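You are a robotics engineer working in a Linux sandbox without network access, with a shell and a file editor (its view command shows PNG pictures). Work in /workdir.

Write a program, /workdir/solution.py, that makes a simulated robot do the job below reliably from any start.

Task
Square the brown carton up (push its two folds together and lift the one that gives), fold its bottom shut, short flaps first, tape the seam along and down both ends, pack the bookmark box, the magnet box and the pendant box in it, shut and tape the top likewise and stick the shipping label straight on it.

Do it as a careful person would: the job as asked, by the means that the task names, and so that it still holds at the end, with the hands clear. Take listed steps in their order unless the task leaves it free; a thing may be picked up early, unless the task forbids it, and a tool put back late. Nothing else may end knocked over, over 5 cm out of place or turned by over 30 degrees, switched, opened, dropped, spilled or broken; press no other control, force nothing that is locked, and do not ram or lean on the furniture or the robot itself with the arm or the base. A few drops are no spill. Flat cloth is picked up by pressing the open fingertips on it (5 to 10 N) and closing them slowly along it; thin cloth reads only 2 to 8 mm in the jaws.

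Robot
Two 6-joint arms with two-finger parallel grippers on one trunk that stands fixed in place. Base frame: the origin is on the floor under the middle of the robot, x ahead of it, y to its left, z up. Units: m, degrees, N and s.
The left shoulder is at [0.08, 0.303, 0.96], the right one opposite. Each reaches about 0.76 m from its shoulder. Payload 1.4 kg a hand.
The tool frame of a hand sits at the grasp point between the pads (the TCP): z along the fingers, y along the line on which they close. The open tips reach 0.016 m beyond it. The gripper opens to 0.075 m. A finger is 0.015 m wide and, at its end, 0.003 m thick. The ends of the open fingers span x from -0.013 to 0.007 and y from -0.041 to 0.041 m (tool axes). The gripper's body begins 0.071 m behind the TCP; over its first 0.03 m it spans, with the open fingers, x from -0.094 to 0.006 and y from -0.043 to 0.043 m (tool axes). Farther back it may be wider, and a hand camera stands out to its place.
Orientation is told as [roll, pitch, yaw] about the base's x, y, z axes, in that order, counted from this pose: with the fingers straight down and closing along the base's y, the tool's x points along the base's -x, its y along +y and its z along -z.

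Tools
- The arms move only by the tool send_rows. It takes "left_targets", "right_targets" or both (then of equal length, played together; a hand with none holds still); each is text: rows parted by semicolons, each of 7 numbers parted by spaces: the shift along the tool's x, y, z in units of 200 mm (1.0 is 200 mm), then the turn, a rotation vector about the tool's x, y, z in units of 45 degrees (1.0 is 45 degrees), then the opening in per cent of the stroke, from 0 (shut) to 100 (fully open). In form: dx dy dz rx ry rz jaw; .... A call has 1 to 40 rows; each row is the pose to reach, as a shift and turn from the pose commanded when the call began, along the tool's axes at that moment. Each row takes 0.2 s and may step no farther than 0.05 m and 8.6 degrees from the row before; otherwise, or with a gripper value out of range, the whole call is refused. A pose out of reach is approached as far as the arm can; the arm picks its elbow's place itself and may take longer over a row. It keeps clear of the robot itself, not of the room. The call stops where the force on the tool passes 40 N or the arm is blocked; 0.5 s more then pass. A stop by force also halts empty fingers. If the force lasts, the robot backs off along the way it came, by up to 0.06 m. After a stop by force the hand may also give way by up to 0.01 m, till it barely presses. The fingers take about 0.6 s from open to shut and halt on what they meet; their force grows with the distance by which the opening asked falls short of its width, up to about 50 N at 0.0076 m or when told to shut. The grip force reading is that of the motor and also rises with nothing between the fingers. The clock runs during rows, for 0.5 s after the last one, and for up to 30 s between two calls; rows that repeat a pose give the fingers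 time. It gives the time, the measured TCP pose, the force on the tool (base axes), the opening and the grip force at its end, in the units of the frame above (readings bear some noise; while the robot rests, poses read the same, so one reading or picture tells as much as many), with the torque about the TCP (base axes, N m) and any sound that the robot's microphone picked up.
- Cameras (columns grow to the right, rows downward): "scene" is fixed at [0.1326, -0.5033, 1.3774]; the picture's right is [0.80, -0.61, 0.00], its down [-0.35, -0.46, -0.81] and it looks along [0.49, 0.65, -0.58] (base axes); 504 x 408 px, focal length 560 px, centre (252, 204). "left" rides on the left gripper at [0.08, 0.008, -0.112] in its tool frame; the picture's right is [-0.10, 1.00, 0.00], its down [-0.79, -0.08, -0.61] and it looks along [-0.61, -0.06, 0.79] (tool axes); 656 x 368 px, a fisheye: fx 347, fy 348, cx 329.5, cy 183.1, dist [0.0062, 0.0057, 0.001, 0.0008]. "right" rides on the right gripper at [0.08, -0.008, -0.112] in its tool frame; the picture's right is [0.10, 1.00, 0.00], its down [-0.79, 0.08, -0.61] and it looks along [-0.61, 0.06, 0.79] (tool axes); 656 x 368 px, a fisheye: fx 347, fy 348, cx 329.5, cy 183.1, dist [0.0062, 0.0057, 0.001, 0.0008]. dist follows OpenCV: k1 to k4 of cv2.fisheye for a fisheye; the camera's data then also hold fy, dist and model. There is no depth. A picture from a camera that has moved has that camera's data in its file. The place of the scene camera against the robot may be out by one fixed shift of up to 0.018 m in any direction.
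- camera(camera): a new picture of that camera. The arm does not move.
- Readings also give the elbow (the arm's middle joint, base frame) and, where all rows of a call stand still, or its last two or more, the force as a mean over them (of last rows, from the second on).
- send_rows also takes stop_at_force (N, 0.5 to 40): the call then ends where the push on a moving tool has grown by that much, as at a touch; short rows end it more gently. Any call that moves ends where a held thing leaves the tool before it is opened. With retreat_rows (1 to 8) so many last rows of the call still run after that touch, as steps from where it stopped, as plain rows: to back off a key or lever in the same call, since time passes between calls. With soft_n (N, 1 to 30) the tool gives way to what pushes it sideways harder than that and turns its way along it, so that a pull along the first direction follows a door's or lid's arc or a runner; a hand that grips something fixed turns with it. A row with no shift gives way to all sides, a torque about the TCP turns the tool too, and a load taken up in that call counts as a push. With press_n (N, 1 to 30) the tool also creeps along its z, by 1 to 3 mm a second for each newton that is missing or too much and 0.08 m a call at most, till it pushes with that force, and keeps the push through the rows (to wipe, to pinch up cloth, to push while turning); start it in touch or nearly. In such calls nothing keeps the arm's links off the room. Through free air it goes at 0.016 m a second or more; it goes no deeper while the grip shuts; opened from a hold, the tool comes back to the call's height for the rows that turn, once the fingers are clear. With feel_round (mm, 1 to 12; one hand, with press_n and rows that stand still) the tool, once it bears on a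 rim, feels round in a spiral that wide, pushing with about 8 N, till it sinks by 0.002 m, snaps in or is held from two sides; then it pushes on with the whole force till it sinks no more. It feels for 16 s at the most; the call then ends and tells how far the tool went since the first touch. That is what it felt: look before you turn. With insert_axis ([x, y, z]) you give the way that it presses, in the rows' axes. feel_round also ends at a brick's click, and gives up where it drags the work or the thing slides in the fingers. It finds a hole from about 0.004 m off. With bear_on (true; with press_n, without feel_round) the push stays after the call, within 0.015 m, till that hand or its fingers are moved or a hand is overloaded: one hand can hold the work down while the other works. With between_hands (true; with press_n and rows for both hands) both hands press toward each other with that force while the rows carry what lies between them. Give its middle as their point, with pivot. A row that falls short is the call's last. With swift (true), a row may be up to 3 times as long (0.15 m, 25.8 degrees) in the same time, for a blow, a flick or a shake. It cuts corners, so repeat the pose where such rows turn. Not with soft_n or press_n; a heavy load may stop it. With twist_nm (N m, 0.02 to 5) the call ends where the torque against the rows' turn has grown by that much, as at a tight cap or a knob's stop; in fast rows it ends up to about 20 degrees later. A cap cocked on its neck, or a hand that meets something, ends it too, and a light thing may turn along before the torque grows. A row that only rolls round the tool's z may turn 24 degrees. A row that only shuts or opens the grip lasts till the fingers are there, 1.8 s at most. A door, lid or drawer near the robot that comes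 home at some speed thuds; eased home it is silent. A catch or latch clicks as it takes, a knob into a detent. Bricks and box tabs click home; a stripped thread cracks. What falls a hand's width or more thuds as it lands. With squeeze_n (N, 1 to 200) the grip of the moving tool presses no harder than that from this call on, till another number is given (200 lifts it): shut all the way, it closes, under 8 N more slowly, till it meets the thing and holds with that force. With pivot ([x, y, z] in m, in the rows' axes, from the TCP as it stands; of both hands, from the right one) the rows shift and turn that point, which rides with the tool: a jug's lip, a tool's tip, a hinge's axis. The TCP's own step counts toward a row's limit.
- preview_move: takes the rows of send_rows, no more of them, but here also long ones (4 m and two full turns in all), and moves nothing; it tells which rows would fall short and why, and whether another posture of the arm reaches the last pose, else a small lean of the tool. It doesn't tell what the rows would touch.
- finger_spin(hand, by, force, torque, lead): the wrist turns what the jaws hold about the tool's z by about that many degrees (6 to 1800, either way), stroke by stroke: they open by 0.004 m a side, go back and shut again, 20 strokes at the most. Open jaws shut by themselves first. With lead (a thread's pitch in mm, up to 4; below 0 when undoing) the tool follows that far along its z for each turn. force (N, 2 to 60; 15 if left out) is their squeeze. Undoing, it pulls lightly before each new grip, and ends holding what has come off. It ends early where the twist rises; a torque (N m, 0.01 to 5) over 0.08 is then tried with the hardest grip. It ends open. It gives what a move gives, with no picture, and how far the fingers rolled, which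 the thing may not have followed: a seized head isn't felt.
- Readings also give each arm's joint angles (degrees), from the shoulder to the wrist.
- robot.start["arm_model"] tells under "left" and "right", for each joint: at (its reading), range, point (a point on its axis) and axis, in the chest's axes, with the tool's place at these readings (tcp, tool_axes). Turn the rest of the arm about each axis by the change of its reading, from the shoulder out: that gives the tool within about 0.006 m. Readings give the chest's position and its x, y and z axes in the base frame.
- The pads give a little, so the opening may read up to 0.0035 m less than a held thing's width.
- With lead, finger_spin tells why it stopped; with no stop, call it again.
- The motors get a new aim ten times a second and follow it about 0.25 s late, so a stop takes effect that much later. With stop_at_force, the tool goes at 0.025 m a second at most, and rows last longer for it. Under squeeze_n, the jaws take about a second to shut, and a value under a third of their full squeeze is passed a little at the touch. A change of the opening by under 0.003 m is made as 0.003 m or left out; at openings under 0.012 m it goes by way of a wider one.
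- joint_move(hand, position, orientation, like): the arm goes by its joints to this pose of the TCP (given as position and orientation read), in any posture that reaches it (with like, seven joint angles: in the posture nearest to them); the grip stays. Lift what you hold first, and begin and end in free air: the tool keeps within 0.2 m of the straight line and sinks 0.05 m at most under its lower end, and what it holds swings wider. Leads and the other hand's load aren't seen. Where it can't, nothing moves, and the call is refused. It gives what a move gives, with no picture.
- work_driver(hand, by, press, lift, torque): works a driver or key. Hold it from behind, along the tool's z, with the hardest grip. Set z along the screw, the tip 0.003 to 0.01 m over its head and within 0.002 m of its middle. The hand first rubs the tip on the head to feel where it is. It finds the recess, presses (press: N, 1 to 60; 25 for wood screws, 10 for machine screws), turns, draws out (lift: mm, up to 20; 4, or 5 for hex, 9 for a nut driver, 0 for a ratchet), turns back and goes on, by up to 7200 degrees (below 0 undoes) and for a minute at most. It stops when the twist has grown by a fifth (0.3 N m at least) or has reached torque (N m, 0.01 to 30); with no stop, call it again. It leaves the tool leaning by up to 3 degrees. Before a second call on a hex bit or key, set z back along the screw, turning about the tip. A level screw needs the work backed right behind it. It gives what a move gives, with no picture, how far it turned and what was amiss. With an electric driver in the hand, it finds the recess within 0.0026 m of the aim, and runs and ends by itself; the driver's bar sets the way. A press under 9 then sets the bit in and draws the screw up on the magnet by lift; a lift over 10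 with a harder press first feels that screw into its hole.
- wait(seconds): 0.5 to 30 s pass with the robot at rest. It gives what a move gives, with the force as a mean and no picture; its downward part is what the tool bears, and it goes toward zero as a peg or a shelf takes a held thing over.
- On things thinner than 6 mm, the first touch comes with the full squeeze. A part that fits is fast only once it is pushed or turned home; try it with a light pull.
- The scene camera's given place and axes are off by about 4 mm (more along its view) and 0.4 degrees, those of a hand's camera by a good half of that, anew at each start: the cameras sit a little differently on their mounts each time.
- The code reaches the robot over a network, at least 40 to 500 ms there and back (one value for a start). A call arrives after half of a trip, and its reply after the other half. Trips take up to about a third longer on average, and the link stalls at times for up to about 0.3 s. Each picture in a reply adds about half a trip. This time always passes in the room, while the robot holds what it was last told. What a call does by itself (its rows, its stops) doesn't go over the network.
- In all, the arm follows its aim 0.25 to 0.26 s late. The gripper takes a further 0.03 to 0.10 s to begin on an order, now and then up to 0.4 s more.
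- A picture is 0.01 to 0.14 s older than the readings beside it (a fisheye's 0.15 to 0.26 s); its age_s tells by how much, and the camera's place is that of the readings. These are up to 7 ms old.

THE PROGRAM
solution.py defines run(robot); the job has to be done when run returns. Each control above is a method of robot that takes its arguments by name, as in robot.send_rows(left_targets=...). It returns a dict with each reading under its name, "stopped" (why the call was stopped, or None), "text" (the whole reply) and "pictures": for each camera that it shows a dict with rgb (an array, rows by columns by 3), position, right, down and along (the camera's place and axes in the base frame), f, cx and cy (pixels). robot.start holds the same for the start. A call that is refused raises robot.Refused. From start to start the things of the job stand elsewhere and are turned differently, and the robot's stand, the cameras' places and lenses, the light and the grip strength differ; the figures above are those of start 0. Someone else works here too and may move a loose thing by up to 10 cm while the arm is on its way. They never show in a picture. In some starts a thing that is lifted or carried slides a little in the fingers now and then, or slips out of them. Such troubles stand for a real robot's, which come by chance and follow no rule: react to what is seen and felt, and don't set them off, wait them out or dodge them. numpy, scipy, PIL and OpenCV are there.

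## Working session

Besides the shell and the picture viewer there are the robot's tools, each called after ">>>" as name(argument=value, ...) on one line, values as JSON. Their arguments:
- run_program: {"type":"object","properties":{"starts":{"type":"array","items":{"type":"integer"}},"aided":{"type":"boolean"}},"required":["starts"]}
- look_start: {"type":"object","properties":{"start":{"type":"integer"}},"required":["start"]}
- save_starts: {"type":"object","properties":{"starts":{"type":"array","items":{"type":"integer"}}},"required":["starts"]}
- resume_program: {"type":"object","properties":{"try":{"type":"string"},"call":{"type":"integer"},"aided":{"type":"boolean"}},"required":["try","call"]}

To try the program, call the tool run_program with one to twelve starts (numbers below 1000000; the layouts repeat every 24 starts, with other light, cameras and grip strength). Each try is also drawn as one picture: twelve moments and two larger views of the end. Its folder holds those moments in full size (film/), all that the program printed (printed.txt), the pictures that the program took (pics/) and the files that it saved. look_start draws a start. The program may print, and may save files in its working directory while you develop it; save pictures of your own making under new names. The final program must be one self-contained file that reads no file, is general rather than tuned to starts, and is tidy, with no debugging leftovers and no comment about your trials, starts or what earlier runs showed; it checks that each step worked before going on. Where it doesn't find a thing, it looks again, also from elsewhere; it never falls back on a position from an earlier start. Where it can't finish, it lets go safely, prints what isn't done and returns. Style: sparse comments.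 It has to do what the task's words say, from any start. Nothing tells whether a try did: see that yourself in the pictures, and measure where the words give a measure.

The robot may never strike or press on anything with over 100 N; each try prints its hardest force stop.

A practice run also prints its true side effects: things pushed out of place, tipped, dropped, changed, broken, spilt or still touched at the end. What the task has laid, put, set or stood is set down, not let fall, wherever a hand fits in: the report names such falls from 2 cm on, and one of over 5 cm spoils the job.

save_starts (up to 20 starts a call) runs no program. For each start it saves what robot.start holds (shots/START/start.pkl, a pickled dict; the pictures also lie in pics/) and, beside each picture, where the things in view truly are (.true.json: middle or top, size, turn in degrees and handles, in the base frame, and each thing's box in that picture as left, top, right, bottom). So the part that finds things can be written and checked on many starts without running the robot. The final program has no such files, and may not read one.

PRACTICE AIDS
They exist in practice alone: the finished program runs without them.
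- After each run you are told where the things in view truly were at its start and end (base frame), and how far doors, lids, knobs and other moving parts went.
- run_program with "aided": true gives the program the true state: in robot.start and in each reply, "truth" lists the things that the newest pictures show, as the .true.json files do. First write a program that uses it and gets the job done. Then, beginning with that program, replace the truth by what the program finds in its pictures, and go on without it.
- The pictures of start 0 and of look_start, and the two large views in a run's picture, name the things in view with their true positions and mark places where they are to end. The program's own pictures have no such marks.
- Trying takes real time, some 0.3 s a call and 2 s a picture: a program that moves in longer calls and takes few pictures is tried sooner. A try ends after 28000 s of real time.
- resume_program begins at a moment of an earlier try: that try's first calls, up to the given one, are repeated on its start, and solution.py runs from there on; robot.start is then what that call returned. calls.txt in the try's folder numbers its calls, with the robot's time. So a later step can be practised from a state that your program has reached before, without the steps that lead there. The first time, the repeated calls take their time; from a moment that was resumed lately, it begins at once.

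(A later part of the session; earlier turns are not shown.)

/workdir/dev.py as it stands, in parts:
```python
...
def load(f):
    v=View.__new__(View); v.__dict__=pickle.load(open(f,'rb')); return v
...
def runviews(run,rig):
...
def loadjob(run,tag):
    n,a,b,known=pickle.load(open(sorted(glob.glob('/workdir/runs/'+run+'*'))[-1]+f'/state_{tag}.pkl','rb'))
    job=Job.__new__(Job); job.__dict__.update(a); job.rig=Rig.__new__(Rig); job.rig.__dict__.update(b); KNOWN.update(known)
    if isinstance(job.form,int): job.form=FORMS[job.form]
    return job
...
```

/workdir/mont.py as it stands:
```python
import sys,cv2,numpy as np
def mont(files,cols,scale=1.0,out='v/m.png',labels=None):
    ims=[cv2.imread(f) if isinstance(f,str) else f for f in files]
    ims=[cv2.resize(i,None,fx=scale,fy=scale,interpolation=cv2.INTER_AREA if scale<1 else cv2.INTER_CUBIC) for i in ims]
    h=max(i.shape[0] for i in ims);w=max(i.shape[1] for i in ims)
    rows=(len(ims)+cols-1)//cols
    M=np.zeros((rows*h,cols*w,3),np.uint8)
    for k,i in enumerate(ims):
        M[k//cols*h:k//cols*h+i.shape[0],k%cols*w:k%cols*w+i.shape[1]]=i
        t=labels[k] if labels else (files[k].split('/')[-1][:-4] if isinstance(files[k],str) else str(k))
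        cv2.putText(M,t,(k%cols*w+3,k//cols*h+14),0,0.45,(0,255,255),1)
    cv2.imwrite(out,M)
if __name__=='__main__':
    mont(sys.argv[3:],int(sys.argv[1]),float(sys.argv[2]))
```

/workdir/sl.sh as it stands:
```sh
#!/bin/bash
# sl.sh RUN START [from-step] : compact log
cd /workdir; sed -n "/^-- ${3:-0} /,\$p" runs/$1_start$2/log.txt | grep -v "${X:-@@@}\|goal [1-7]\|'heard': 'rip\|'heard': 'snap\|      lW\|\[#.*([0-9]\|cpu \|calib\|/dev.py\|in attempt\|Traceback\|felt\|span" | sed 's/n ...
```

```bash
cd /workdir && sed -n 174,540p src/m_job.py
```

```text
    def square(self):
        for hardest, rise in ((26, 0), (26, 0.0015), (22, -0.001), (26, 0.0025), (28, 0), (26, 0.001)):
            if self.raise_fold(hardest, rise):
                self.bend_over(20)
            if self.form is TUBE:
                self.measure("right", "left")
                if self.shear < 12:
                    return
            if self.shear > 78 and self.find_flat_again() > 0.02:
                self.make_room()
        raise Failed("the carton does not square up")

    def hinge(self, keys, force, weight):
        """Take the carton between two fingertips and lead them through keys of (frame, across, height, pitch)."""
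        def eased(hand, frame, across, height, pitch):
            options = [pitch + more for more in sorted(range(-40, 33, 4), key=abs)]
            pitch, value = first_good(options, lambda p: self.slack(hand, [on_end(frame, hand, across, height, p, off=0.025)], BODY), 0.008)
            if value < 0:
                raise Failed("the carton stands out of reach")
            return frame, hand, across, height, pitch

        rig, ways = self.rig, both(lambda h: [eased(h, *key) for key in keys])
        print("   pitches", [[k[4] for k in way] for way in ways.values()])  # DEBUG
        for h in HANDS:
            self.travel(h, on_end(*ways[h][0], off=0.025), jaw=0.0)
        rig.move(speed=0.04, hold=2, **both(lambda h: [on_end(*ways[h][0], off=0.002), on_end(*ways[h][0], force)]))
        st(rig, "squeezed")  # DEBUG
        if len(keys) > 6: rig.move(speed=0.06, hold=2, **both(lambda h: [on_end(*key, force, 0, weight) for key in ways[h][1:5]])); rig.look("scene"); report(self); st(rig, "top"); ways = both(lambda h: ways[h][4:])  # DEBUG
        rig.move(speed=0.06, hold=2, **both(lambda h: [on_end(*key, force, 0, weight) for key in ways[h][1:-1]]))
        rig.move(speed=0.03, hold=1, **both(lambda h: on_end(*ways[h][-1], force / 3)))
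        rig.move(speed=0.05, **both(lambda h: [on_end(*ways[h][-1], off=off) for off in (0.003, 0.03)]))

    def stand_up(self):
        """Lift the tube off-centre, so that it swings bottom up, and set it on its top flaps."""
        keys = ((0, HALF_W, 30), (0, 0.13, 30), (0.1, 0.17, 30), (0.3, 0.195, 28), (0.5, 0.2, 25), (1, 0.19, 20), (1, 0.174, 20), (1, 0.168, 20))
        for force in (7, 6, 8, 5):
            # The right fingertip grips a little higher, so that the squeeze works against the creases' spring.
            start, end = self.carton @ pose((0.0027, -0.036, 0), rot(EY, -2)), self.station @ flat_pose(0, 0, 2, 0)
            self.hinge([(blend(start, end, s), 0, height, pitch) for s, height, pitch in keys], force, 1.2)
            self.recognise(TALL, TUBE)
            if self.form is TALL:
                return self.settle()
            self.measure(*HANDS)
        raise Failed("the carton does not stand up")

    def rack(self):
        """Squeeze the standing tube back into square."""
        shear = self.shear
        E = self.carton @ flat_pose(0, 0, -shear / 2, 0)
        for h in HANDS:
            self.travel(h, racking(E, h, shear, off=0.025), jaw=0.0)
        for keys in (((shear, 0), (shear, 2), (0, 4)), ((0, 0), (0, 0, 0.03))):
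            self.rig.move(speed=0.03, hold=4, **both(lambda h: [racking(E, h, *key) for key in keys]))
            st(self.rig, "racked"); self.rig.look("scene"); report(self)  # DEBUG
        self.carton = E

    def astray(self):
        off = gap(self.carton, self.station)
        return off[0] > 0.02 or off[1] > 6

    def settle(self):
        """Measure the carton, and bring it back into square and to its station if need be."""
        for _ in range(6):
            found = self.measure(*HANDS)
            if self.form is TALL and self.shear > 11:
                self.rack()
                continue
            if not self.astray():
                return found
            height, lift = (0.085, 0.0) if self.form in (OPEN, SHUT, AJAR[SHUT]) else (0.16, 0.01)
            keys = ((self.carton, 0), (self.carton, lift), (self.station, lift), (self.station, 0), (self.station, 0))
            self.hinge([(C, 0, height + z, 20) for C, z in keys], 7, 1.2 if lift else 0)
            self.carton = self.station
        raise Failed("the carton does not stay in its place")

    def fold_short_flaps(self, deck, seconds):
        """Both together, far past level, so that they spring back to it."""
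        rig, C = self.rig, self.carton
        for h in HANDS:
            self.travel(h, on_short_flap(C, h, deck, 0, off=0.025), jaw=0.0)
        rig.move(speed=0.05, **both(lambda h: on_short_flap(C, h, deck, 0, off=0.003)))
        way = [(a, 1.5) for a in range(15, 121, 15)] + [(135, 3), (150, 4), (160, 4)]
        rig.move(speed=0.04, hold=1, **both(lambda h: [on_short_flap(C, h, deck, *key) for key in way]))
        rig.wait(seconds)
        st(rig, "short"); rig.look("scene"); print("      ", angles())  # DEBUG
        rig.move(speed=0.05, **both(lambda h: [on_short_flap(C, h, deck, a) for a in range(150, 40, -15)]
                                    + [up(on_short_flap(C, h, deck, 45, off=0.02), 0.04)]))

    def fold_long_flaps(self, deck, holder):
        """Both together, or one while the holder pins the carton by the other; returns the angle up to which the fingers had them."""
        rig, C, hands = self.rig, self.carton, [h for h in HANDS if h != holder]

        def at(hand, angle, force=0.0):
            return on_long_flap(C @ pose((0, -0.003 * angle / 90, 0)), hand, deck, angle, force)

        for h in ("right", "left"):
            self.travel(h, up(on_long_flap(C, h, deck, 0, off=0.015), 0.035), jaw=0.0)
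        rig.move(speed=0.05, **both(lambda h: [on_long_flap(C, h, deck, 0, off=off) for off in (0.015, 0.002)]))
        marks = np.arange(-10, 105, 1.0)
        tips = [np.array([apply(at(h, a), TIP) for a in marks]) for h in hands]
        angle, peak, forces = 20.0 if holder else 0.0, 0.0, np.full(len(hands), 3.0)
        if holder:
            rig.move(speed=0.05, **both(lambda h: at(h, 25)))
            rig.move(speed=0.04, hold=2, **{holder: [at(holder, a, 2) for a in (40, 55, 70, 85)] + [at(holder, 90, 12)]})
            st(rig, "held"); rig.look("scene"); report(self)  # DEBUG
        for _ in range(26):
            goal = min(angle + (9 if 20 < angle < 50 else 12), 93)
            if rig.move(speed=0.05, hold=1, **{h: at(h, goal, force) for h, force in zip(hands, forces)}):
                break
            each = marks[[np.linalg.norm(way - apply(rig.at[h], TIP), axis=1).argmin() for h, way in zip(hands, tips)]]
            rig.look("scene"); print(f"     goal {goal:.0f} F {forces.round(1)}", each, angles())  # DEBUG
            peak, lags = max(peak, forces.mean()), goal - each - 3
            forces = np.clip(forces + 0.2 * lags + 0.12 * lags.mean(), 2, 11)
            if not holder and (forces.mean() < peak / 2 - 0.5 or angle > 55 and forces[1] > forces[0] + 2):
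                angle = min(angle, 70)
                break
            angle = each.min()
            if angle > 84:
                break
        if angle > 78:
            rig.wait(8)
        back = [a for a in (75, 60, 45) if a < angle or holder] + [min(angle, 35)]
        rig.move(speed=0.06, **both(lambda h: [at(h, a if h == holder else min(a, angle)) for a in back]
                                    + [up(on_long_flap(C, h, deck, back[-1], off=0.015), 0.04)]))
        return angle

    def shut(self, form, angle=0.0):
        """Fold the flaps of one face; the short ones are passed over once the long ones stand at an angle."""
        holder = None
        for seconds in (20, 30, 30, 30, 30, 30):
            if angle < 20:
                self.fold_short_flaps(form.height, seconds)
            C, last = self.carton, self.fold_long_flaps(form.height, holder)
            angle = max(angle, last)
            self.set_carton(C, AJAR[form])
            if last <= 78:
                self.bulk = ((0, 0, form.half[2] + 0.037), form.half + (0, 0, 0.037))
            self.measure(*HANDS)
            if last > 78 and not self.astray():
                return
            # The carton slides toward the hand whose flap gives first.
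            holder = HANDS[int((inv(C) @ self.carton)[1, 3] > 0)] if angle > 45 else None
            print("   holder", holder, (inv(C) @ self.carton)[:2, 3])  # DEBUG
            self.settle()
        raise Failed("the flaps do not fold down")

    def tape_lies(self, found, hand, line, side, need):
        """Whether tape covers a line on the carton; looks more closely if the pictures at hand don't show it."""
        if any(tape_share(view, C, *line) > need for view, C in found):
            return True
        points, views = apply(self.carton, chain(*line[:2], 6)), []
        for _ in range(2):
            views += self.view_from(hand, points.mean(0), (0.24, 0.32), (55, 90) if side[2] else (25, 50),
                                    avoid=views, show=points, side=side)
            if views and tape_share(views[-1], self.carton, *line) > need:
                return True
        return False

    def tails_lie(self, found):
        return all(self.tape_lies([(view, C)], view.name, tail_line(self.form, view.name), -inward(C, view.name), 0.6)
                   for view, C in found)

    def seam_lies(self, found, deck):
        return self.tape_lies(found, "right", seam_line(deck), EZ, 0.85)

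    def seal(self, form):
        for attempt in range(6):
            if attempt or self.form is not form:
                self.tape(form)
            if self.form is form or self.seam_lies(self.settle(), form.height):
                self.set_carton(self.carton, form)
                found = self.settle()
                if self.seam_lies(found, form.height) and self.tails_lie(found):
                    return
            elif attempt % 2:
                self.shut(form, 45)
        raise Failed("the tape does not stay on the seam")

    def turn_over(self):
        """Lift the carton off-centre twice: it swings onto its far side, and from there onto its bottom."""
        S = self.station
        for _ in range(5):
            C = self.carton
            if self.form is UPTURNED:
                self.hinge([(C, -0.055, 0.115, 25), (C, -0.05, 0.145, 25), (C, -0.04, 0.175, 25), (C, -0.03, 0.192, 25),
                            (S, 0.022, 0.192, 25), (S, 0.03, 0.17, 25), (S, 0.0255, 0.14, 25), (S, 0.0255, 0.129, 25)], 5, 1.2)
            else:
                self.hinge([(C, -0.009, 0.0725, 32), (C, -0.009, 0.1, 32), (C, -0.005, 0.125, 32), (C, 0, 0.145, 30),
                            (S, -0.012, 0.145, 18), (S, -0.006, 0.105, 18), (S, -0.006, 0.093, 18)], 5, 1.2)
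            self.recognise(UPTURNED, LYING, OPEN)
            if self.form is OPEN:
                return self.settle()
            self.measure(*HANDS)
        raise Failed("the carton does not turn over")

    def recognise(self, *forms):
        """Tell from its outline and its tape which way up the carton stands near its station."""
        half = np.max([form.half for form in forms], 0) + (0.012, 0.03, 0.005)

        def guess(form):
            merit, fits = 0, [find_carton(view, form, near) for view in views]
            for view, (C, _, share) in zip(views, fits):
                lines = [tail_line(form, view.name)] if form in TAILS else []
                merit += share + sum(tape_marks(view, C, *line) @ (2, -1) / 15 for line in lines)
            print("   merit", round(merit, 2))  # DEBUG
            return merit, blend(fits[0][0], fits[1][0], 0.5), form

        found = self.station
        for _ in range(2):
            self.carton = near = found
            self.form, self.bulk = forms[0], ((0, 0, half[2]), half)
            views = [self.view_carton(h, lambda views: views[-1]) for h in ("right", "left")]
            _, found, form = highest(map(guess, forms))
            if gap(near, found)[0] < 0.04:
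                break
        self.set_carton(found, form)
        report(self)  # DEBUG

    def label_grasp(self, C):
        """How the left hand can peel the label off and lay it on a carton at C, and with how much room."""
        blocks = self.blocks("label", "carton") + [Block(up(C, SHUT.half[2]), SHUT.half + 0.003)]

        def score(grasp):
            return min(self.slack("left", peeling(self.label, *grasp), blocks, LABEL_JAW),
                       self.slack("left", laying(C, *grasp[:2]), self.blocks("carton")))

        return first_good([(side, twist, pitch, roll) for twist in (0, -12, 12, -24, 24) for side in (-1, 1)
                           for pitch, roll in ((30, 0), (30, 8), (30, -8), (24, 0))], score, 0.01)

    def take_label(self):
        """Peel the label off its feeder; returns the poses for laying it."""
        rig, first = self.rig, None
        for _ in range(5):
            old = self.label
            self.label = self.seek(lambda views: find_label(views, old[:3, 3]), "label", "left", apply(old, (0, 0, FEEDER_TOP)),
                                   distances=(0.2, 0.26), near=up(peeling(old, *self.label_grasp(self.carton)[0])[2], 0.06))
            grasp, value = self.label_grasp(self.carton)
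            if gap(old, self.label)[0] > 0.025 or value < -0.004:
                continue
            self.travel("left", peeling(self.label, *grasp)[0], jaw=LABEL_JAW)
            close = fit_label([self.snapshot("left")], self.label)
            print("   label", grasp, value, None if close is None else (inv(self.label) @ close)[:3, 3])  # DEBUG
            if close is None or gap(close, self.label)[0] > 0.02:
                continue
            # A label that is part way out droops, and is gripped deeper.
            first = close if first is None else first
            way = peeling(close @ pose(EX * np.clip((inv(close) @ first)[0, 3] / 2, 0, 0.02)), *grasp)
            rig.move(left=way[1:3], speed=0.04, hold=2)
            rig.play({"left": [(way[2], 0.0)] * 7}, squeeze_n=200)
            st(rig, "shut", ["left"]); self.snapshot("left")  # DEBUG
            rig.move(left=way[3:], speed=0.04)
            if fit_label([self.snapshot("left")], close, (12, 8, 5, 3)) is None:
                return laying(self.carton, *grasp[:2])
        raise Failed("the label cannot be taken")

    def lay_label(self):
        rig, C, way = self.rig, self.carton, self.take_label()
        R = first_good([end_axes(C, "right", 25, pitch) for pitch in (8, 16, 24)],
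                       lambda R: room("right", *[tip_at(apply(C, LABEL_PLACE + (x, -0.02, 0.07)), R) for x in (-0.04, 0.14)]), 4)[0]

        def dab(along, across, height, force=0.0):
            point = apply(C, LABEL_PLACE + (along, across, height))
            return pushing("right", tip_at(point, R), (-EZ * force, point))

        self.travel("right", dab(0.14, 0, 0.07), jaw=0.0)
        self.load["left"] = np.array([(x, 0, z, 0.025) for x in (-0.02, 0.02) for z in (0.03, 0.07, 0.1)])
        self.travel("left", way[0])
        self.load["left"] = None
        rig.move(left=way[1:4], speed=0.03, hold=2)
        rig.move(right=[dab(0.03, 0, 0.025), dab(0.03, 0, 0.003), dab(0.03, 0, 0, 5)], speed=0.05, hold=2)
        rig.release("left", 0.008)
        rig.move(left=way[4:], speed=0.04)
        self.rest("left")
        dabs = [dab(0.03, 0, 0.01)]
        for along, across in ((0, 0), (-0.04, 0.02), (-0.04, -0.02), (0, -0.02), (0.042, -0.02), (0.042, 0.02), (0, 0.02)):
            dabs += [dab(along, across, 0.008), dab(along, across, 0, 6), dab(along, across, 0, 6), dab(along, across, 0.008)]
        rig.move(right=dabs + [dab(0.08, 0, 0.06)], speed=0.05)

    def label_place(self):
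        """Where the carton leaves the left hand room for the label."""
        blocks = self.blocks("carton")
        rim = np.array([(x, y, 0.03, 0.001) for x in np.linspace(-HALF_L, HALF_L, 9) for y in np.linspace(-HALF_W, HALF_W, 7)])

        def score(C):
            hands = [self.slack(h, [on_end(C, h, 0, 0.085, 20, off=0.03)], blocks) for h in HANDS]
            need = 1.0 if C is self.carton else min(beside(placed(C, rim), blocks), self.on_table(placed(C, rim)) + 0.025, *hands)
            return min(need, self.label_grasp(C)[1]) if need > 0 else -0.5

        moves = sorted(itertools.product((0, 0.04, 0.08, 0.11, 0.14), (0, 0.03, -0.03), (0, 10, -10, 20, -20)),
                       key=lambda m: math.hypot(m[0], m[1], m[2] * 0.003))
        return first_good([self.carton] + [self.station @ flat_pose(*m, 0) for m in moves], score, 0.012)[0]

    def stick_label(self):
        for _ in range(3):
            place = self.label_place()
            if place is not self.carton:
                self.station = place
                self.settle()
            self.rest("right")
            self.measure("left")
            self.lay_label()
            middle, views = apply(self.carton, LABEL_PLACE), []
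            for _ in range(2):
                views += self.view_from("right", middle, elevations=(65, 90), avoid=views)
                if views and white_at(views[-1], middle):
                    return
        raise Failed("the label does not stay on the carton")

    def recover(self):
        """Find the thing that has slipped from the fingers."""
        hand, name = self.carried[:2]
        below = self.rig.at[hand][:3, 3] * (1, 1, 0) + EZ * TABLE
        self.load[hand], self.carried = None, None
        self.back_off()
        self.rest(other(hand))
        if name == "gun":
            self.gun = self.hunt(find_gun, "tape gun", below)
        elif not (self.form is OPEN and self.lies_inside(name)):
            self.boxes[name] = self.hunt(lambda views: find_box(views, name), name + " box", below)

    def attempt(self, step):
        for _ in range(4):
            try:
                return step()
            except Slipped:
                print("  SLIPPED", self.carried and self.carried[1], self.rig.at["right"][:3, 3])  # DEBUG
                self.recover()
        raise Failed("things keep slipping from the fingers")

    def let_go(self):
        self.back_off()
        if self.carried and self.carried[1] == "gun":
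            self.put_gun(self.carried[2])
        elif self.carried:
            self.set_down(*self.carried)
        self.rest("right", "left")

    def steps(self):
        yield "finding the things", self.survey
        yield "making room", self.make_room
        yield "squaring the carton up", self.square
        yield "standing it bottom up", self.stand_up
        yield "shutting its bottom", lambda: self.shut(UPTURNED)
        yield "taping its bottom", lambda: self.seal(UPTURNED)
        yield "turning it over", self.turn_over
        for name in BOXES:
            yield f"packing the {name} box", lambda name=name: self.pack(name)
        yield "shutting its top", lambda: (self.settle(), self.shut(SHUT))
        yield "taping its top", lambda: self.seal(SHUT)
        yield "putting the tape gun back", lambda: self.turn_gun(self.gun_home)
        yield "sticking the label on", self.stick_label
        yield "clearing the hands", lambda: self.rest("right", "left")


def run(robot):
    job = Job(robot)
    steps = list(job.steps())
    try:
        while steps:
            job.attempt(steps[0][1])
            steps.pop(0)
    except Exception as reason:
        print(f"Stopped: {reason}. Not done: {', '.join(name for name, _ in steps)}.")
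        try:
            job.let_go()
        except Exception as reason:
            print(f"The hands are not clear: {reason}.")
```

```bash
cd /workdir && sed -n 186,263p src/g_things.py; sed -n 119,216p src/j_place.py
```

```text
class Form:
    """A state of the opened carton: its outline, its tube's axis and where its walls lie on that."""

    def __init__(self, half_width, height, axis, walls, gable=0.0, limp=False):
        self.height, self.across, self.limp = height, 3 - axis, limp
        self.half = vec(HALF_L, half_width, (height + gable) / 2)
        edges = cuboid((-HALF_L, -half_width, 0), (HALF_L, half_width, height))
        on_walls = (edges[:, axis] > walls[0]) & (edges[:, axis] < walls[1])
        self.edges = edges[(edges[:, 3 + axis] == 0) & (edges[:, 2] < height - gable + 0.001) | on_walls]
        ridges = [(x, y, height + gable) for x in (-0.11, 0, 0.11) for y in (-0.016, 0.016)]
        self.hull = np.vstack([edges[::4, :3], ridges])

    def placed(self, T, x):
        """The frame after a shift (mm), a turn and a shear (degrees), and a lift (mm)."""
        shear = np.eye(4)
        shear[0, self.across], shear[self.across, self.across] = sin(x[3] * self.limp), cos(x[3] * self.limp)
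        return slid(T, x[[0, 1, 2, 4]]) @ shear


TUBE = Form(FLAP_END, 2 * HALF_W, 1, (-0.05, 0.05), limp=True)
TALL = Form(HALF_W, 2 * FLAP_END, 2, (0.076, 0.177), limp=True)
UPTURNED, LYING = Form(HALF_W, 0.179, 2, (0.076, 0.177)), Form(0.0895, 2 * HALF_W, 1, (-0.013, 0.09))
OPEN, SHUT = Form(HALF_W, 0.179, 2, (0, 0.103)), Form(HALF_W, 0.106, 2, (0, 0.106))
AJAR = {UPTURNED: Form(HALF_W, 0.179, 2, (0.076, 0.17), 0.046), SHUT: Form(HALF_W, 0.106, 2, (0, 0.097), 0.046)}


TAILS = {UPTURNED: ((0, 0.169), (0, 0.141), EY), LYING: ((0.08, HALF_W), (0.052, HALF_W), EZ),
         OPEN: ((0, 0.01), (0, 0.038), EY), SHUT: ((0, 0.096), (0, 0.068), EY)}


def tail_line(form, hand):
    """Where the tape's tail lies on the hand's end wall: its two ends and the way across it."""
    a, b, across = TAILS[form]
    return (MIRROR[hand] * HALF_L, *a), (MIRROR[hand] * HALF_L, *b), across


def seam_line(deck):
    return (-0.1, 0, deck), (0.1, 0, deck), EY


def find_carton(view, form, near, yaws=(0,)):
    """The opened carton's pose, its shear in degrees and the share of its outline that fits."""
    field = view.field("brown", 5)
    cover = coverage(view, field, 4)
    moves = np.vstack([np.diag([8, 8, 3, 3, 0])[:4], (-4, 0, 0, 3, 0)])

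    def overlap(x):
        return cover(apply(form.placed(near, x), form.hull)) - 0.5 * abs(x[3]) if -15 <= x[3] <= 88 else -1e9

    def settle_on_edges(first):
        x = first
        for reach in (14, 8, 4, 3):
            marks, scale = trace(view, field, form.edges, form.placed(near, x), reach), max(1.0, reach / 4)
            x = least_squares(lambda x: np.r_[scale * np.arctan(misfit(view, marks, form.placed(near, x)) / scale),
                                              (x - first) / (10, 10, 4, 3, 1.2)], x, max_nfev=25).x
        return (np.abs(misfit(view, marks, form.placed(near, x))) < 2.5).sum() / max(marks[3], 50), x

    starts = [vec(0, 0, yaw, 0, 0) for yaw in yaws] + [vec(a, 0, 0, shear, 0) for a in (-80, 0) for shear in (35, 70) if form is TUBE]
    share, x = settle_on_edges(highest(climb(overlap, x, moves) for x in starts)[1])
    print(f"      fit {view.name} {x.round(1)} {share:.2f}")  # DEBUG
    return slid(near, (x[0], x[1], x[2] - x[3] / 2 * (form is TALL))), x[3], share


def tape_marks(view, C, a, b, across):
    """How many of 15 points on a line on the carton show tape, by its stronger colour, and how many are in sight."""
    uv = view.project(apply(C, chain(a, b, 15)[:, None] + np.outer((-0.042, -0.008, 0.008, 0.042), across)))
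    strength, seen = sample(view.saturation, uv), sample(view.hidden, uv, 1.0).max(1) < 0.01
    card = max(0.25, np.median(strength[seen][:, ::3].max(1))) if seen.any() else 1.0
    shows = strength[:, 1:3].max(1) > 1.25 * card
    print(f"      tape {view.name} {(shows & seen).sum()}/{seen.sum()}", strength[seen].mean(0) if seen.any() else "")  # DEBUG
    return vec((shows & seen).sum(), seen.sum())


def tape_share(view, C, *line):
    shows, seen = tape_marks(view, C, *line)
    return shows / max(seen, 5)
    def snapshot(self, hand):
        self.rig.wait(0.5)
        return self.rig.look(hand)

    def view_from(self, hand, target, distances=(0.22, 0.3), elevations=(50, 90), near=None, avoid=(), extra=(), show=None, side=EZ):
        """A picture of a point from its given side, in a posture close to near and far from the pictures in avoid."""
        blocks, partner = self.blocks() + list(extra), self.partner(hand)
        q = solve_arm(hand, self.rig.cmd[hand] if near is None else near)[0]

        def cost(T):
            eye = apply(T, CAMERA)
            return (np.abs(solve_arm(hand, T)[0] - q).max() + 600 * max(0, 0.52 - unit(eye - target) @ side)
                    + (0 if show is None else 250 * (1 - in_sight(T, show)))
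                    + sum(1500 * max(0, 0.15 - norm(eye - v.T[:3, 3])) for v in avoid))

        for T in sorted(viewpoints(hand, target, distances, elevations, 4000, 0 if show is None else 32), key=cost):
            if self.slack(hand, [T], blocks, partner=partner) > 0.02:
                self.travel(hand, T, jaw=0.0, extra=extra)
                return [self.snapshot(hand)]
        return []

    def seek(self, finder, name, hand, target, views=(), **where):
        """Run a finder on the given pictures, then on new ones from further places."""
        views = list(views)
        found = finder(views) if views else None
        for attempt in range(4):
            if found is not None:
                return found
            if attempt == 2:
                where.update(distances=(0.3, 0.45), elevations=(35, 90))
            views += self.view_from(hand, target, avoid=views, **where)
            found = finder(views[-1:]) if views else None
            if found is None and attempt:
                found = finder(views + [self.rig.look("scene")])
        if found is None:
            raise Failed(f"the {name} is not to be seen")
        return found

    def hunt(self, finder, name, near, views=(), extra=()):
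        """Like seek, but all over the table, beginning near a point."""
        views = list(views)
        spots = [apply(self.edge, (x, y, 0)) for x in (0.1, 0.3) for y in (-0.42, -0.14, 0.14, 0.36)]
        spots = [near] + sorted(spots, key=lambda spot: norm(spot - near))
        found = finder(views) if views else None
        while found is None and spots:
            spot = spots.pop(0)
            hand = HANDS[int(spot[1] < 0)]
            self.rest(other(hand))
            new = self.view_from(hand, spot, (0.28, 0.42), (42, 90), extra=extra)
            views += new
            found = finder(new) if new else None
            found = finder(views) if found is None and len(views) > 1 else found
        if found is None:
            raise Failed(f"the {name} is not to be seen")
        return found

    def inspect(self, finder, old, name, hand, grasp, target, jaw, show=None):
        """Find a thing anew from close by, if possible with the hand already turned for its grasp."""
        T, views = tip_at(target, grasp[:3, :3], (-0.03, 0, 0.105)), []
        if unit(apply(T, CAMERA) - target)[2] > 0.65 and self.slack(hand, [T], self.blocks(), jaw, self.partner(hand)) > 0.012:
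            self.travel(hand, T, jaw=jaw)
            views = [self.snapshot(hand)]
        try:
            return self.seek(lambda views: finder(views, old), name, hand, target, views, near=up(grasp, 0.08), show=show)
        except Failed:
            return self.hunt(finder, name, target)

    def set_carton(self, T, form):
        self.carton, self.form = T, form
        self.bulk = ((0, 0, form.half[2]), form.half + 0.003)

    def view_carton(self, hand, finder):
        near = on_end(self.carton, hand, -0.02, self.form.height + 0.03, 20, off=0.05)
        end = MIRROR[hand] * HALF_L
        show = [(end, y, z) for y in (-0.04, 0.04) for z in np.linspace(0.02, self.form.height - 0.02, 4)]
        show += [self.form.half * (x, y, z) for x in (-1, 1) for y in (-1, 1) for z in (0, 2)]
        return self.seek(finder, "carton", hand, apply(self.carton, (0, 0, self.form.half[2])), distances=(0.33, 0.42),
                         elevations=(32, 55), near=near, show=apply(self.carton, show), side=-inward(self.carton, hand))

    def measure(self, *hands):
        """Find the opened carton anew with each of these hands; returns each picture with its own finding."""
        def finder(views):
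            T, shear, share = find_carton(views[-1], self.form, self.carton)
            if share < 0.6 or gap(T, self.carton)[0] > 0.04:
                T, shear, share = find_carton(views[-1], self.form, self.carton, (0, -25, 25, -50, 50))
            if share > 0.4:
                self.carton = T
            return (views[-1], T, shear) if share > 0.6 and views[-1].name in HANDS else None

        for _ in range(2):
            before, found = self.carton, []
            for h in hands:
                found.append(self.view_carton(h, finder))
            self.carton, self.shear = blend(found[0][1], found[-1][1], 0.5), (found[0][2] + found[-1][2]) / 2
            if gap(before, self.carton)[0] < 0.04:
                break
        return [f[:2] for f in found]
```

```bash
cd /workdir && python3 mont.py 2 1.0 runs/087_start54/pics/339_right.png runs/087_start54/pics/342_left.png && W=160 T=40 ./sl.sh 087 54 6 | head -50; cat dev.py | head -120
```

```text
 tape left 0/15 [0.373 0.414 0.393 0.359]
 merit -0.27
 fit right [ 4. -24.7 -7.3 0. 0.4] 0.57
 fit left [ 8.4 -14.6 1.9 0. -3.1] 0.63
 tape right 0/0 
 tape left 0/15 [0.369 0.371 0.343 0.356]
 merit 0.2
 carton true-in-frame [ 4. 50. 79.] yaw 1.8 z-axis [ 0. -0. -1.] kb=90 fb=90 lb=90 lW=88 rb=90 gun 7 10 1.0
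 fit left [ 2.7 5.8 6.3 0. -2.8] 0.72
 fit right [ -5.7 -9.8 -10.8 0. 0.2] 0.55
 fit right [ -5.7 -9.8 -10.9 0. 0.1] 0.55
 fit right [-8.1 10.7 7.4 0. -6. ] 0.62
 carton true-in-frame [10. 43. 79.] yaw -2.7 z-axis [ 0. -0. -1.] kb=90 fb=90 lb=90 lW=88 rb=90 gun 7 10 1.0
== 6 done at call 321, 547 s
-- 7 packing the bookmark box 23:57:13
 travel off right None [0.005 0.568] [ 0.005 -0.001 -0.002]
 fit right [ -0.1 -10.9 -9.1 0. 0.6] 0.58
 fit right [ -0.1 -10.9 -9.1 0. 0.6] 0.58
 fit right [13.8 13.5 7.9 0. -5.6] 0.56
 fit right [13.9 13.5 7.9 0. -5.7] 0.55
 fit scene [-16.3 0.1 -2. 0. 0.2] 0.52
 fit scene [ -7.1 1.3 -65.7 0. -0.1] 0.28
 fit right [-15.6 -4.1 -0.7 0. 0.2] 0.66
 box bookmark 1 0.82 [4.5 0. 0. ] 0.96 0.60
 box bookmark 1 0.48 [ 0. 0. -3.] 0.98 0.47
 !#354 {'stopped in row 8 (right hand)': "the force on the tool changed by as much as was asked; the commanded pose now lies on the row's line, as far along as 
[#355 614s] seat | r p=[ 0.462 -0.165 0.92 ] e=[0. 0. 0.] F=[-1.7 -0.8 2. ] o=44.9
 fit right [-0.5 -8.3 -6.7 0. -1.3] 0.63
 box bookmark 1 0.37 [1.5 1.5 3. ] 1.02 0.36
 !#374 {'stopped in row 8 (right hand)': "the force on the tool changed by as much as was asked; the commanded pose now lies on the row's line, as far along as 
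[#375 658s] seat | r p=[ 0.447 -0.166 0.923] e=[0. 0. 0.] F=[-0.3 1.5 3. ] o=44.5
 fit right [-3. -2.7 2.6 0. -0.4] 0.63
 box bookmark 1 0.87 [-4.5 1.5 -2. ] 0.95 0.63
 !#394 {'stopped in row 8 (right hand)': "the force on the tool changed by as much as was asked; the commanded pose now lies on the row's line, as far along as 
[#395 704s] seat | r p=[ 0.447 -0.163 0.923] e=[0. 0. 0.] F=[-1.6 -1. -1.1] o=44.9
 File "/workdir/src/m_job.py", line 520, in <lambda>
 File "/workdir/src/k_boxes.py", line 238, in pack
dev.Failed: the bookmark box does not go in
[#401 716s] END | l p=[0.367 0.279 1.034] e=[0. 0. 0.] F=[1. 0.1 0.5] o=0.0 | r p=[0.451 0.094 0.822] e=[-3. 2. -4.] F=[ 1.2 2.8 -0.9] o=69.4
 carton true-in-frame [ 5. 43. 79.] yaw 10.6 z-axis [ 0. -0. -1.] kb=90 fb=90 lb=90 lW=88 rb=90 gun 7 10 1.0
# development loader: everything in src/ in one namespace, plus logging against the truth
import glob, pickle, json, os, sys, time, atexit, traceback
os.environ['OMP_NUM_THREADS']=os.environ['OPENBLAS_NUM_THREADS']='1'
for _f in sorted(glob.glob('/workdir/src/*.py')):
    exec(compile(open(_f).read(), _f, 'exec'))
cv2.setNumThreads(1)
np.set_printoptions(precision=3, suppress=True, linewidth=170)
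KNOWN={}
def to_rpy(R): return Rotation.from_matrix(R @ DOWN).as_euler("xyz", degrees=True)
FORMS=[None,TUBE,TALL,UPTURNED,OPEN,SHUT,AJAR[UPTURNED],AJAR[SHUT],LYING]
def truth(reply):
    t = reply.get('truth') or []
    if isinstance(t, dict): t = t['things']
    d = {x['name'].replace('brown carton ', ''): x for x in t}
    KNOWN.update(d); return d
def start_truth(n):
    T = {}
    for s in (n % 24, n % 24 + 24):
        for c in ('scene', 'left', 'right'):
            f = f'/workdir/shots/{s}/pics/000_{c}.true.json'
            if os.path.exists(f):
                for t in json.load(open(f))['things']: T[t['name'].replace('brown carton ', '')] = t
    return T
def angles(d=None):
    d=KNOWN if d is None else d
    return ' '.join(f"{''.join(w[0] if w!='back' else 'k' for w in k.split()[:-1])}{'W' if k.endswith('wall') else ''}={v['now']:.0f}" for k, v in sorted(d.items()) if k=='left wall' or 'flap' in k and abs(v['now'])>2)
def kframe(d=None):
    d=KNOWN if d is None else d
    l,r=vec(*d['left wall']['centre']),vec(*d['right wall']['centre'])
    u=unit(r-l); v=-unit(d['left wall']['axis']); v=unit(v-u*(u@v))
    return pose((l+r)/2,np.c_[u,v,np.cross(u,v)])
def err(T,t,per=360,dy=0):
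    if T is None: return 'NONE'
    if t is None: return '(%.0f %.0f %.0f)'%(T[0,3]*1000,T[1,3]*1000,heading(T[:3,0]))
    return '%.0f %.0f %.1f'%(*(T[:2,3]-t['centre'][:2])*1000,wrap(heading(T[:3,0])-t['yaw']-dy,per))
def keep(v,name):
    pickle.dump(v.__dict__,open(name+'.pkl','wb')); cv2.imwrite(name+'.png',v.rgb[...,::-1])
def load(f):
    v=View.__new__(View); v.__dict__=pickle.load(open(f,'rb')); return v
def ortho(v,T,xr,yr,res=0.0005,grid=0.02):
    xs=np.arange(xr[0],xr[1],res);ys=np.arange(yr[1],yr[0],-res)
    P=np.stack([*np.meshgrid(xs,ys),np.zeros((len(ys),len(xs)))],-1)
    uv=v.project(apply(T,P)).astype(np.float32)
    return cv2.remap(v.rgb[...,::-1],uv[...,0],uv[...,1],cv2.INTER_CUBIC).copy()
class Counted:
    # counts calls, keeps the truth and the replies' texts
    def __init__(self,robot,n0=0):
        self._r=robot; self.n=n0; self.start=robot.start; self.Refused=robot.Refused; self.txt=open('texts.txt','w'); truth(robot.start)
    def __getattr__(self,name):
        def call(**kw):
            self.n+=1
            r=getattr(self._r,name)(**kw); truth(r)
            odd={k:v for k,v in r.items() if not k.startswith(('left_','right_','chest')) and 'joints allow' not in k and k not in('t','stopped','text','pictures','truth','arm_model','stops so far') and v!='rip'}
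            if r.get('stopped'): odd['stopped']=r['stopped']
            if name!='camera': self.txt.write(f'#{self.n} {name} '+r['text']+'\n'); self.txt.flush()
            if odd and name!='camera': print(f'   !#{self.n}',str(odd)[:200])
            return r
        return call
def st(rig, tag='', hands=HANDS):
    s = f"[#{rig.robot.n} {rig.last['t']:.0f}s] {tag}"
    for h in hands:
        s += f" | {h[0]} p={rig.at[h][:3,3]} e={((rig.at[h][:3, 3] - rig.cmd[h][:3, 3]) * 1000).round(0)} F={rig.force(h)} o={rig.opening(h)*1000:.1f}"
    print(s)
def save(job,tag):
    r=job.rig.robot; job.rig.robot=None; job.rig.__dict__.pop('seen',None)
    pickle.dump((r.n,{k:(FORMS.index(v) if k=='form' else v) for k,v in job.__dict__.items() if k!='rig'},job.rig.__dict__,dict(KNOWN)),open(f'state_{tag}.pkl','wb')); job.rig.robot=r
    print(f'== {tag} done at call {r.n}, {job.rig.last["t"]:.0f} s')
def begin(robot,cls,resume=None):
    sys.stdout=open('log.txt','w',buffering=1)
    if not resume: return cls(Counted(robot))
    n,a,b,known=pickle.load(open(f'/workdir/runs/{resume[0]}/state_{resume[1]}.pkl','rb'))
    job=cls.__new__(cls); job.__dict__.update(a); job.rig=Rig.__new__(Rig); job.rig.__dict__.update(b); job.rig.robot=Counted(robot,n); KNOWN.update(known)
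    if isinstance(job.form,int): job.form=FORMS[job.form]
    return job
def report(job):
    s='   '
    K=KNOWN
    if job.carton is not None and job.form is None: s+='flat '+err(job.carton,K.get('brown carton'))
    elif job.carton is not None:
        try:
            T=kframe(); d=apply(inv(job.carton),T[:3,3])*1000
            s+='carton true-in-frame %s yaw %.1f z-axis %s'%(d.round(0),wrap(heading(T[:3,0])-heading(job.carton[:3,0]),180),T[:3,2].round(2))
        except Exception as e: s+=repr(e)
    s+=' '+angles()+' | '+' '.join(k[0]+' '+err(T,K.get(k+' box'),90)+' |' for k,T in job.boxes.items())+' gun '+err(job.gun,K.get('red tape gun'))
    print(s)
def devrun(robot,resume=None,upto=99,before=None):
    job=begin(robot,Job,resume); job.report=None; del job.report
    first=0 if not resume else int(resume[1])+1
    try:
        if before: before(job)
        for i,(name,step) in enumerate(job.steps()):
            if first<=i<=upto:
                t=time.process_time(); print('--',i,name,time.strftime('%H:%M:%S'))
                job.attempt(step); job.rig.look('scene'); report(job); print('   cpu %.0f'%(time.process_time()-t)); save(job,str(i))
    except Exception:
        print('\n'.join(l for l in traceback.format_exc().splitlines() if l.startswith('  File') or not l.startswith(' '))[-700:]); st(job.rig,'END'); job.rig.look('scene'); report(job)
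    return job
def picview(png,cast=None):
    d=json.load(open(png[:-4]+'.json')); d['rgb']=cv2.imread(png)[...,::-1]
    return View(d,cast)
def runviews(run,rig):
    # (name, view) for every picture of a run, posed as the rig would
    import re
    R=sorted(glob.glob('/workdir/runs/'+run+'*'))[-1]; reads=[]
    for blk in re.split(r'(?m)^#',open(R+'/texts.txt').read())[1:]:
        g=lambda k:eval(re.search(k+r': (.*)',blk)[1])
        reads.append({h:(pose(g(h+'_position'),from_rpy(g(h+'_orientation'))),g(h+'_opening')) for h in HANDS})
    for f in sorted(glob.glob(R+'/pics/*.png'),key=lambda f:int(os.path.basename(f).split('_')[0])):
        cam=f[:-4].split('_')[-1]
        if cam=='scene': continue
        d=json.load(open(f[:-4]+'.json')); d['rgb']=cv2.imread(f)[...,::-1]
        r=min(reads,key=lambda r:norm(apply(r[cam][0],(0.08,-0.008*MIRROR[cam],-0.112))-d['position']))
        for h in HANDS: rig.read[h]=r[h][0]; rig.at[h]=rig.corrected(h,r[h][0]); rig.last[h+'_opening']=r[h][1]
        yield os.path.basename(f)[:-4],rig.look(cam,d)
def loadjob(run,tag):
    n,a,b,known=pickle.load(open(sorted(glob.glob('/workdir/runs/'+run+'*'))[-1]+f'/state_{tag}.pkl','rb'))
    job=Job.__new__(Job); job.__dict__.update(a); job.rig=Rig.__new__(Rig); job.rig.__dict__.update(b); KNOWN.update(known)
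    if isinstance(job.form,int): job.form=FORMS[job.form]
    return job
def overlay(v,P,name):
```

View /workdir/v/m.png

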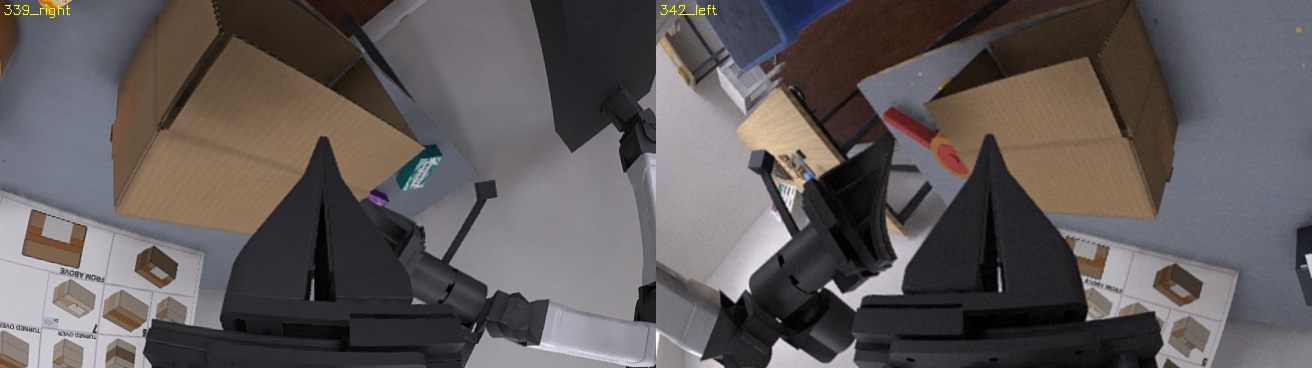

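```bash
cd /workdir && sed -n 296,325p runs/087_start54/calls.txt | cut -c1-110; ls runs/087_start54/pics | grep png | sort -n | awk -F_ '$1>300 && $1<375' | tr '\n' ' '; cat go.sh; grep -l "^== 6 done" runs/*/log.txt | wc -l; grep -n "def coverage" -A22 src/f_fit.py; grep -n "def climb" -A16 src/f_fit.py
```

```text
296 510.3 s camera
297 510.6 s camera
298 512.3 s send_rows
299 514.6 s send_rows
300 516.6 s send_rows
301 520.3 s send_rows
302 520.4 s camera
303 522.5 s send_rows
304 524.1 s send_rows
305 525.6 s send_rows
306 533.0 s send_rows
307 534.1 s wait
308 534.2 s camera
309 537.1 s send_rows
310 538.2 s wait
311 538.4 s camera
312 540.1 s send_rows
313 541.2 s wait
314 541.4 s camera
315 542.7 s send_rows
316 543.8 s wait
317 543.9 s camera
318 546.1 s send_rows
319 547.2 s wait
320 547.6 s camera
321 547.8 s camera
322 550.1 s send_rows
323 552.2 s send_rows
324 553.3 s wait
325 553.4 s camera
313_scene.png 320_left.png 323_right.png 327_left.png 328_scene.png 333_scene.png 339_right.png 342_left.png 345_left.png 348_right.png 351_right.png 352_scene.png 356_right.png 359_right.png 360_scene.png 363_right.png 367_left.png #!/bin/bash
# go.sh [rundir tag [upto]]
cd /workdir
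if [ -z "$1" ]; then A=""; else R=$(basename $(ls -d runs/$1_* | head -1)); [ -n "$4" ] && R=$1_start$4; A=",('$R','$2'),${3:-99}"; python3 -c "
import sys; sys.path.insert(0,'/workdir')
from dev import *
print('$R call',pickle.load(open('/workdir/runs/$R/state_$2.pkl','rb'))[0])"; fi
cat > solution.py <<E
import sys; sys.path.insert(0,'/workdir')
from dev import *
def run(robot):
    devrun(robot$A)
E
44
45:def coverage(view, field, shrink):
46-    """A function that tells how well the hull of some points covers the field and nothing else."""
47-    weight = cv2.resize((field - 0.45) * (1 - view.hidden), None, fx=1 / shrink, fy=1 / shrink, interpolation=cv2.INTER_AREA)
48-
49-    def score(points):
50-        mask, uv = np.zeros(weight.shape, np.uint8), np.clip(view.project(points), -500, 1200)
51-        cv2.fillConvexPoly(mask, cv2.convexHull((((uv + 0.5) / shrink - 0.5) * 16).astype(np.int32)), 1, shift=4)
52-        return float(weight[mask > 0].sum())
53-
54-    return score
55-
56-
57-def climb(score, x, moves):
58-    """The best score near x and where it is, by ever smaller moves."""
59-    best = score(x)
60-    for size in (4, 2, 1, 0.5):
61-        for _ in range(30):
62-            value, trial = highest((score(x + s * d), x + s * d) for s in (-size, size) for d in moves)
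63-            if value <= best:
64-                break
65-            best, x = value, trial
66-    return best, x
67-
57:def climb(score, x, moves):
58-    """The best score near x and where it is, by ever smaller moves."""
59-    best = score(x)
60-    for size in (4, 2, 1, 0.5):
61-        for _ in range(30):
62-            value, trial = highest((score(x + s * d), x + s * d) for s in (-size, size) for d in moves)
63-            if value <= best:
64-                break
65-            best, x = value, trial
66-    return best, x
67-
68-
69-def strand(a, b, *normals, step=0.006):
70-    """Rows (point, tangent, normal, second normal) along an edge, short of its ends."""
71-    a, b = np.asarray(a, float), np.asarray(b, float)
72-    n = max(3, int(norm(b - a) / step))
73-    return np.hstack([chain(a, b, n + 2)[1:-1], np.tile(np.r_[unit(b - a), normals[0], normals[-1]], (n, 1))])
```

```bash
cd /workdir && for f in $(grep -l "merit" runs/*/log.txt); do awk -v f=$(basename $(dirname $f)) '/^-- 6/{on=1} /^== 6/{on=0} on&&/merit/{s=s" "$2} on&&/z-axis/&&s!=""{match($0,/z-axis \[[^]]*\]/); t=t" |"s" "substr($0,RSTART+7,RLENGTH-7); s=""} END{if(t!="")print f,t}' $f; done | sed 's/  */ /g' | cut -c1-170 | tail -60
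```

```text
063_start12 | [np.float64(1.63), [-1. 0.02 0. ]
063_start3 | [np.float64(1.21), [ 0. -0. -1.]
063_start6 | [np.float64(1.27), [ 0. -0. -1.] | [np.float64(1.61), [-1. -0.07 0. ]
064_start25 | [np.float64(1.09), [ 0. 0. -1.] | [np.float64(1.4), [-1. -0. 0.]
064_start30 | [np.float64(1.08), [ 0. -0. -1.] | [np.float64(1.66), [-1. -0.08 0. ]
064_start36 | [np.float64(1.27), [ 0. -0. -1.] | [np.float64(1.45), [-1. -0.01 0. ]
065_start26 | [np.float64(0.51), [ 0. -0. -1.] | [np.float64(0.9), [-1. -0.05 0. ]
065_start27 | [np.float64(0.55), [ 0. -0. -1.] | [np.float64(0.86), [-1. -0.02 0. ]
065_start28 | [np.float64(0.4), [ 0. -0. -1.] | [np.float64(0.89), [-1. -0.03 0. ]
065_start31 | [np.float64(0.5), [ 0. 0. -1.] | [np.float64(0.9), [-1. -0.01 0. ]
065_start32 | [np.float64(0.66), [ 0. -0. -1.] | [np.float64(0.88), [-1. 0.01 0. ]
065_start33 | [np.float64(0.51), [ 0. -0. -1.] | [np.float64(0.85), [-1. -0.05 0. ]
065_start35 | [np.float64(0.42), [-0. -0. -1.] | [np.float64(0.84), [-1. 0. 0.]
065_start37 | [np.float64(0.51), [-0. -0. -1.] | [np.float64(0.83), [-1. 0.01 0. ]
065_start38 | [np.float64(0.51), [ 0. -0. -1.] | [np.float64(0.84), [-1. -0.04 0. ]
068_start26 | [np.float64(0.52), [ 0. 0. -1.] | [np.float64(2.07), [-1. -0.04 0. ]
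068_start27 | [np.float64(0.47), [ 0. -0. -1.] | [np.float64(0.91), [-1. -0. 0.]
068_start32 | [np.float64(0.35), [ 0. -0. -1.] | [np.float64(1.01), [-1. 0.04 0. ]
068_start34 | [np.float64(0.51), [ 0. 0. -1.] | [np.float64(1.03), [-1. 0.01 0. ]
068_start40 | [np.float64(0.5), [-0. -0. -1.] | [np.float64(1.06), [-1. 0.03 0. ]
068_start41 | [np.float64(0.5), [ 0. 0. -1.] | [np.float64(1.08), [-1. -0. 0.]
068_start43 | [np.float64(0.89), [ 0. -0. -1.] | [np.float64(2.59), [-1. 0.03 0. ] | [np.float64(2.67), [-1. 0.01 0. ] | [np.float64(1.77), [-0.99 0.15 0. ] | [np.float64
068_start45 | [np.float64(0.47), [ 0. -0. -1.] | [np.float64(0.91), [-1. -0.01 0. ]
068_start47 | [np.float64(0.54), [ 0. 0. -1.] | [np.float64(1.04), [-1. -0. 0.]
072_start27 | -0.92 2.55 -0.0 [ 0. -0. -1.] | -0.42 0.22 1.86 [-1. -0.01 0. ]
072_start29 | -0.99 3.11 0.01 [ 0. -0. -1.] | -0.36 -0.72 3.04 [-1. -0.01 0. ]
072_start30 | -0.77 2.09 0.26 [ 0. 0. -1.] | -0.37 -0.58 2.89 [-1. -0.06 0. ]
072_start35 | -0.88 1.64 0.04 [-0. -0. -1.] | -0.37 -0.74 1.81 [-1. -0.01 0. ]
072_start36 | -1.0 1.78 0.02 [ 0. -0. -1.] | -0.25 -0.69 1.19 [-1. 0.04 0. ]
072_start43 | -0.82 1.65 0.17 [ 0. -0. -1.] | -0.27 -0.64 1.35 [-1. 0.03 0. ]
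072_start44 | -0.91 1.48 0.15 [ 0. 0. -1.] | -0.28 -0.64 1.21 [-1. -0.03 0. ]
072_start45 | -0.93 1.57 0.11 [-0. 0. -1.] | -0.51 -0.68 1.15 [-1. 0. 0.]
083_start32 | -0.95 1.54 0.04 [-0. 0. -1.] | -0.4 -0.63 1.46 [-1. 0.07 0. ]
083_start39 | -1.02 3.49 -0.09 [ 0. -0. -1.] | -0.33 -0.75 2.44 [-1. 0.01 0. ]
083_start43 | -0.92 1.68 0.14 [ 0. -0. -1.] | -0.27 -0.72 1.05 [-1. 0.01 0. ]
083_start48 | -0.11 -0.61 1.88 -0.46 -0.61 3.54 [-0.98 -0.2 0. ]
083_start52 | -0.92 1.67 0.16 [ 0. -0. -1.] | -0.35 -0.69 1.69 [-1. -0.03 0. ]
083_start53 | -1.05 1.91 0.01 [ 0. -0. -1.] | -0.39 -0.74 1.87 [-1. -0.02 0. ]
083_start58 | -0.82 1.39 0.18 [-0. 0. -1.] | -0.34 -0.72 1.16 [-1. 0.03 0. ]
087_start54 | -0.86 -0.27 0.2 [ 0. -0. -1.]
087_start55 | -0.98 2.29 0.11 [ 0. -0. -1.] | -0.3 -0.76 2.5 [-1. 0.01 0. ]
087_start59 | -1.0 1.57 0.05 [ 0. -0. -1.] | -0.34 -0.87 0.92 [-1. -0.01 0. ]
087_start60 | -0.93 2.79 0.02 [ 0. -0. -1.] | -0.38 -0.78 2.18 [-1. -0.01 0. ]
087_start61 | -0.79 1.91 0.23 [-0. -0. -1.] | -0.3 -0.66 1.49 [-1. 0.03 0. ]
087_start73 | -1.05 1.89 -0.01 [ 0. -0. -1.] | -0.44 -0.74 1.31 [-1. 0.02 0. ]
```

```bash
cd /workdir && cat > t82.py <<'E'
# dataset of recognise views
from dev import *
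import re
out=[]
for R in sorted(glob.glob('runs/07[2-9]_*')+glob.glob('runs/08*')):
    if not (os.path.exists(R+'/state_5.pkl') and os.path.exists(R+'/state_6.pkl')): continue
    run=os.path.basename(R)
    n5,n6=[pickle.load(open(f'{R}/state_{k}.pkl','rb'))[0] for k in (5,6)]
    calls=[l.split() for l in open(R+'/calls.txt') if l[0].isdigit()]
    cams=[int(c[0]) for c in calls if c[3]=='camera']
    pics=sorted([os.path.basename(f)[:-4] for f in glob.glob(R+'/pics/*.png') if not os.path.basename(f).startswith('000')],key=lambda f:int(f.split('_')[0]))
    if len(cams)!=len(pics): print(run,'mismatch',len(cams),len(pics)); continue
    seq=[(c,p) for c,p in zip(cams,pics) if n5<c<=n6]
    pairs=[(seq[i+1][1],seq[i+2][1]) for i in range(len(seq)-2) if 'scene' in seq[i][1] and 'right' in seq[i+1][1] and 'left' in seq[i+2][1]]
    job=loadjob(run,'5'); want={p for pr in pairs for p in pr}
    V={n:v for n,v in runviews(run,job.rig) if n in want}
    for k,pr in enumerate(pairs):
        out.append((run,pr,'OPEN' if k==len(pairs)-1 and run!='087_start54' else 'LYING',job.station,[V[p].__dict__ for p in pr]))
    print(run,pairs,flush=True)
pickle.dump(out,open('recog.pkl','wb'))
E
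time python3 t82.py | tail -30
```

```text
072_start27 mismatch 170 0
072_start29 mismatch 164 0
072_start30 mismatch 145 0
072_start35 mismatch 158 0
072_start36 mismatch 172 0
072_start43 mismatch 108 0
072_start44 mismatch 157 0
072_start45 mismatch 146 0
083_start32 [('325_right', '328_left'), ('346_right', '349_left')]
083_start39 [('343_right', '346_left'), ('364_right', '367_left')]
083_start43 [('354_right', '357_left'), ('375_right', '378_left')]
083_start48 [('318_right', '321_left')]
083_start52 [('326_right', '329_left'), ('347_right', '350_left')]
083_start53 [('320_right', '323_left'), ('341_right', '344_left')]
083_start58 [('372_right', '375_left'), ('393_right', '396_left')]
087_start54 [('339_right', '342_left')]
087_start55 [('337_right', '340_left'), ('358_right', '361_left')]
087_start59 [('313_right', '316_left'), ('334_right', '337_left')]
087_start60 [('352_right', '355_left'), ('373_right', '376_left')]
087_start61 [('327_right', '330_left'), ('348_right', '351_left')]
087_start73 [('432_right', '435_left'), ('452_right', '455_left')]
real	0m33.202s
user	0m29.504s
sys	0m2.241s
```

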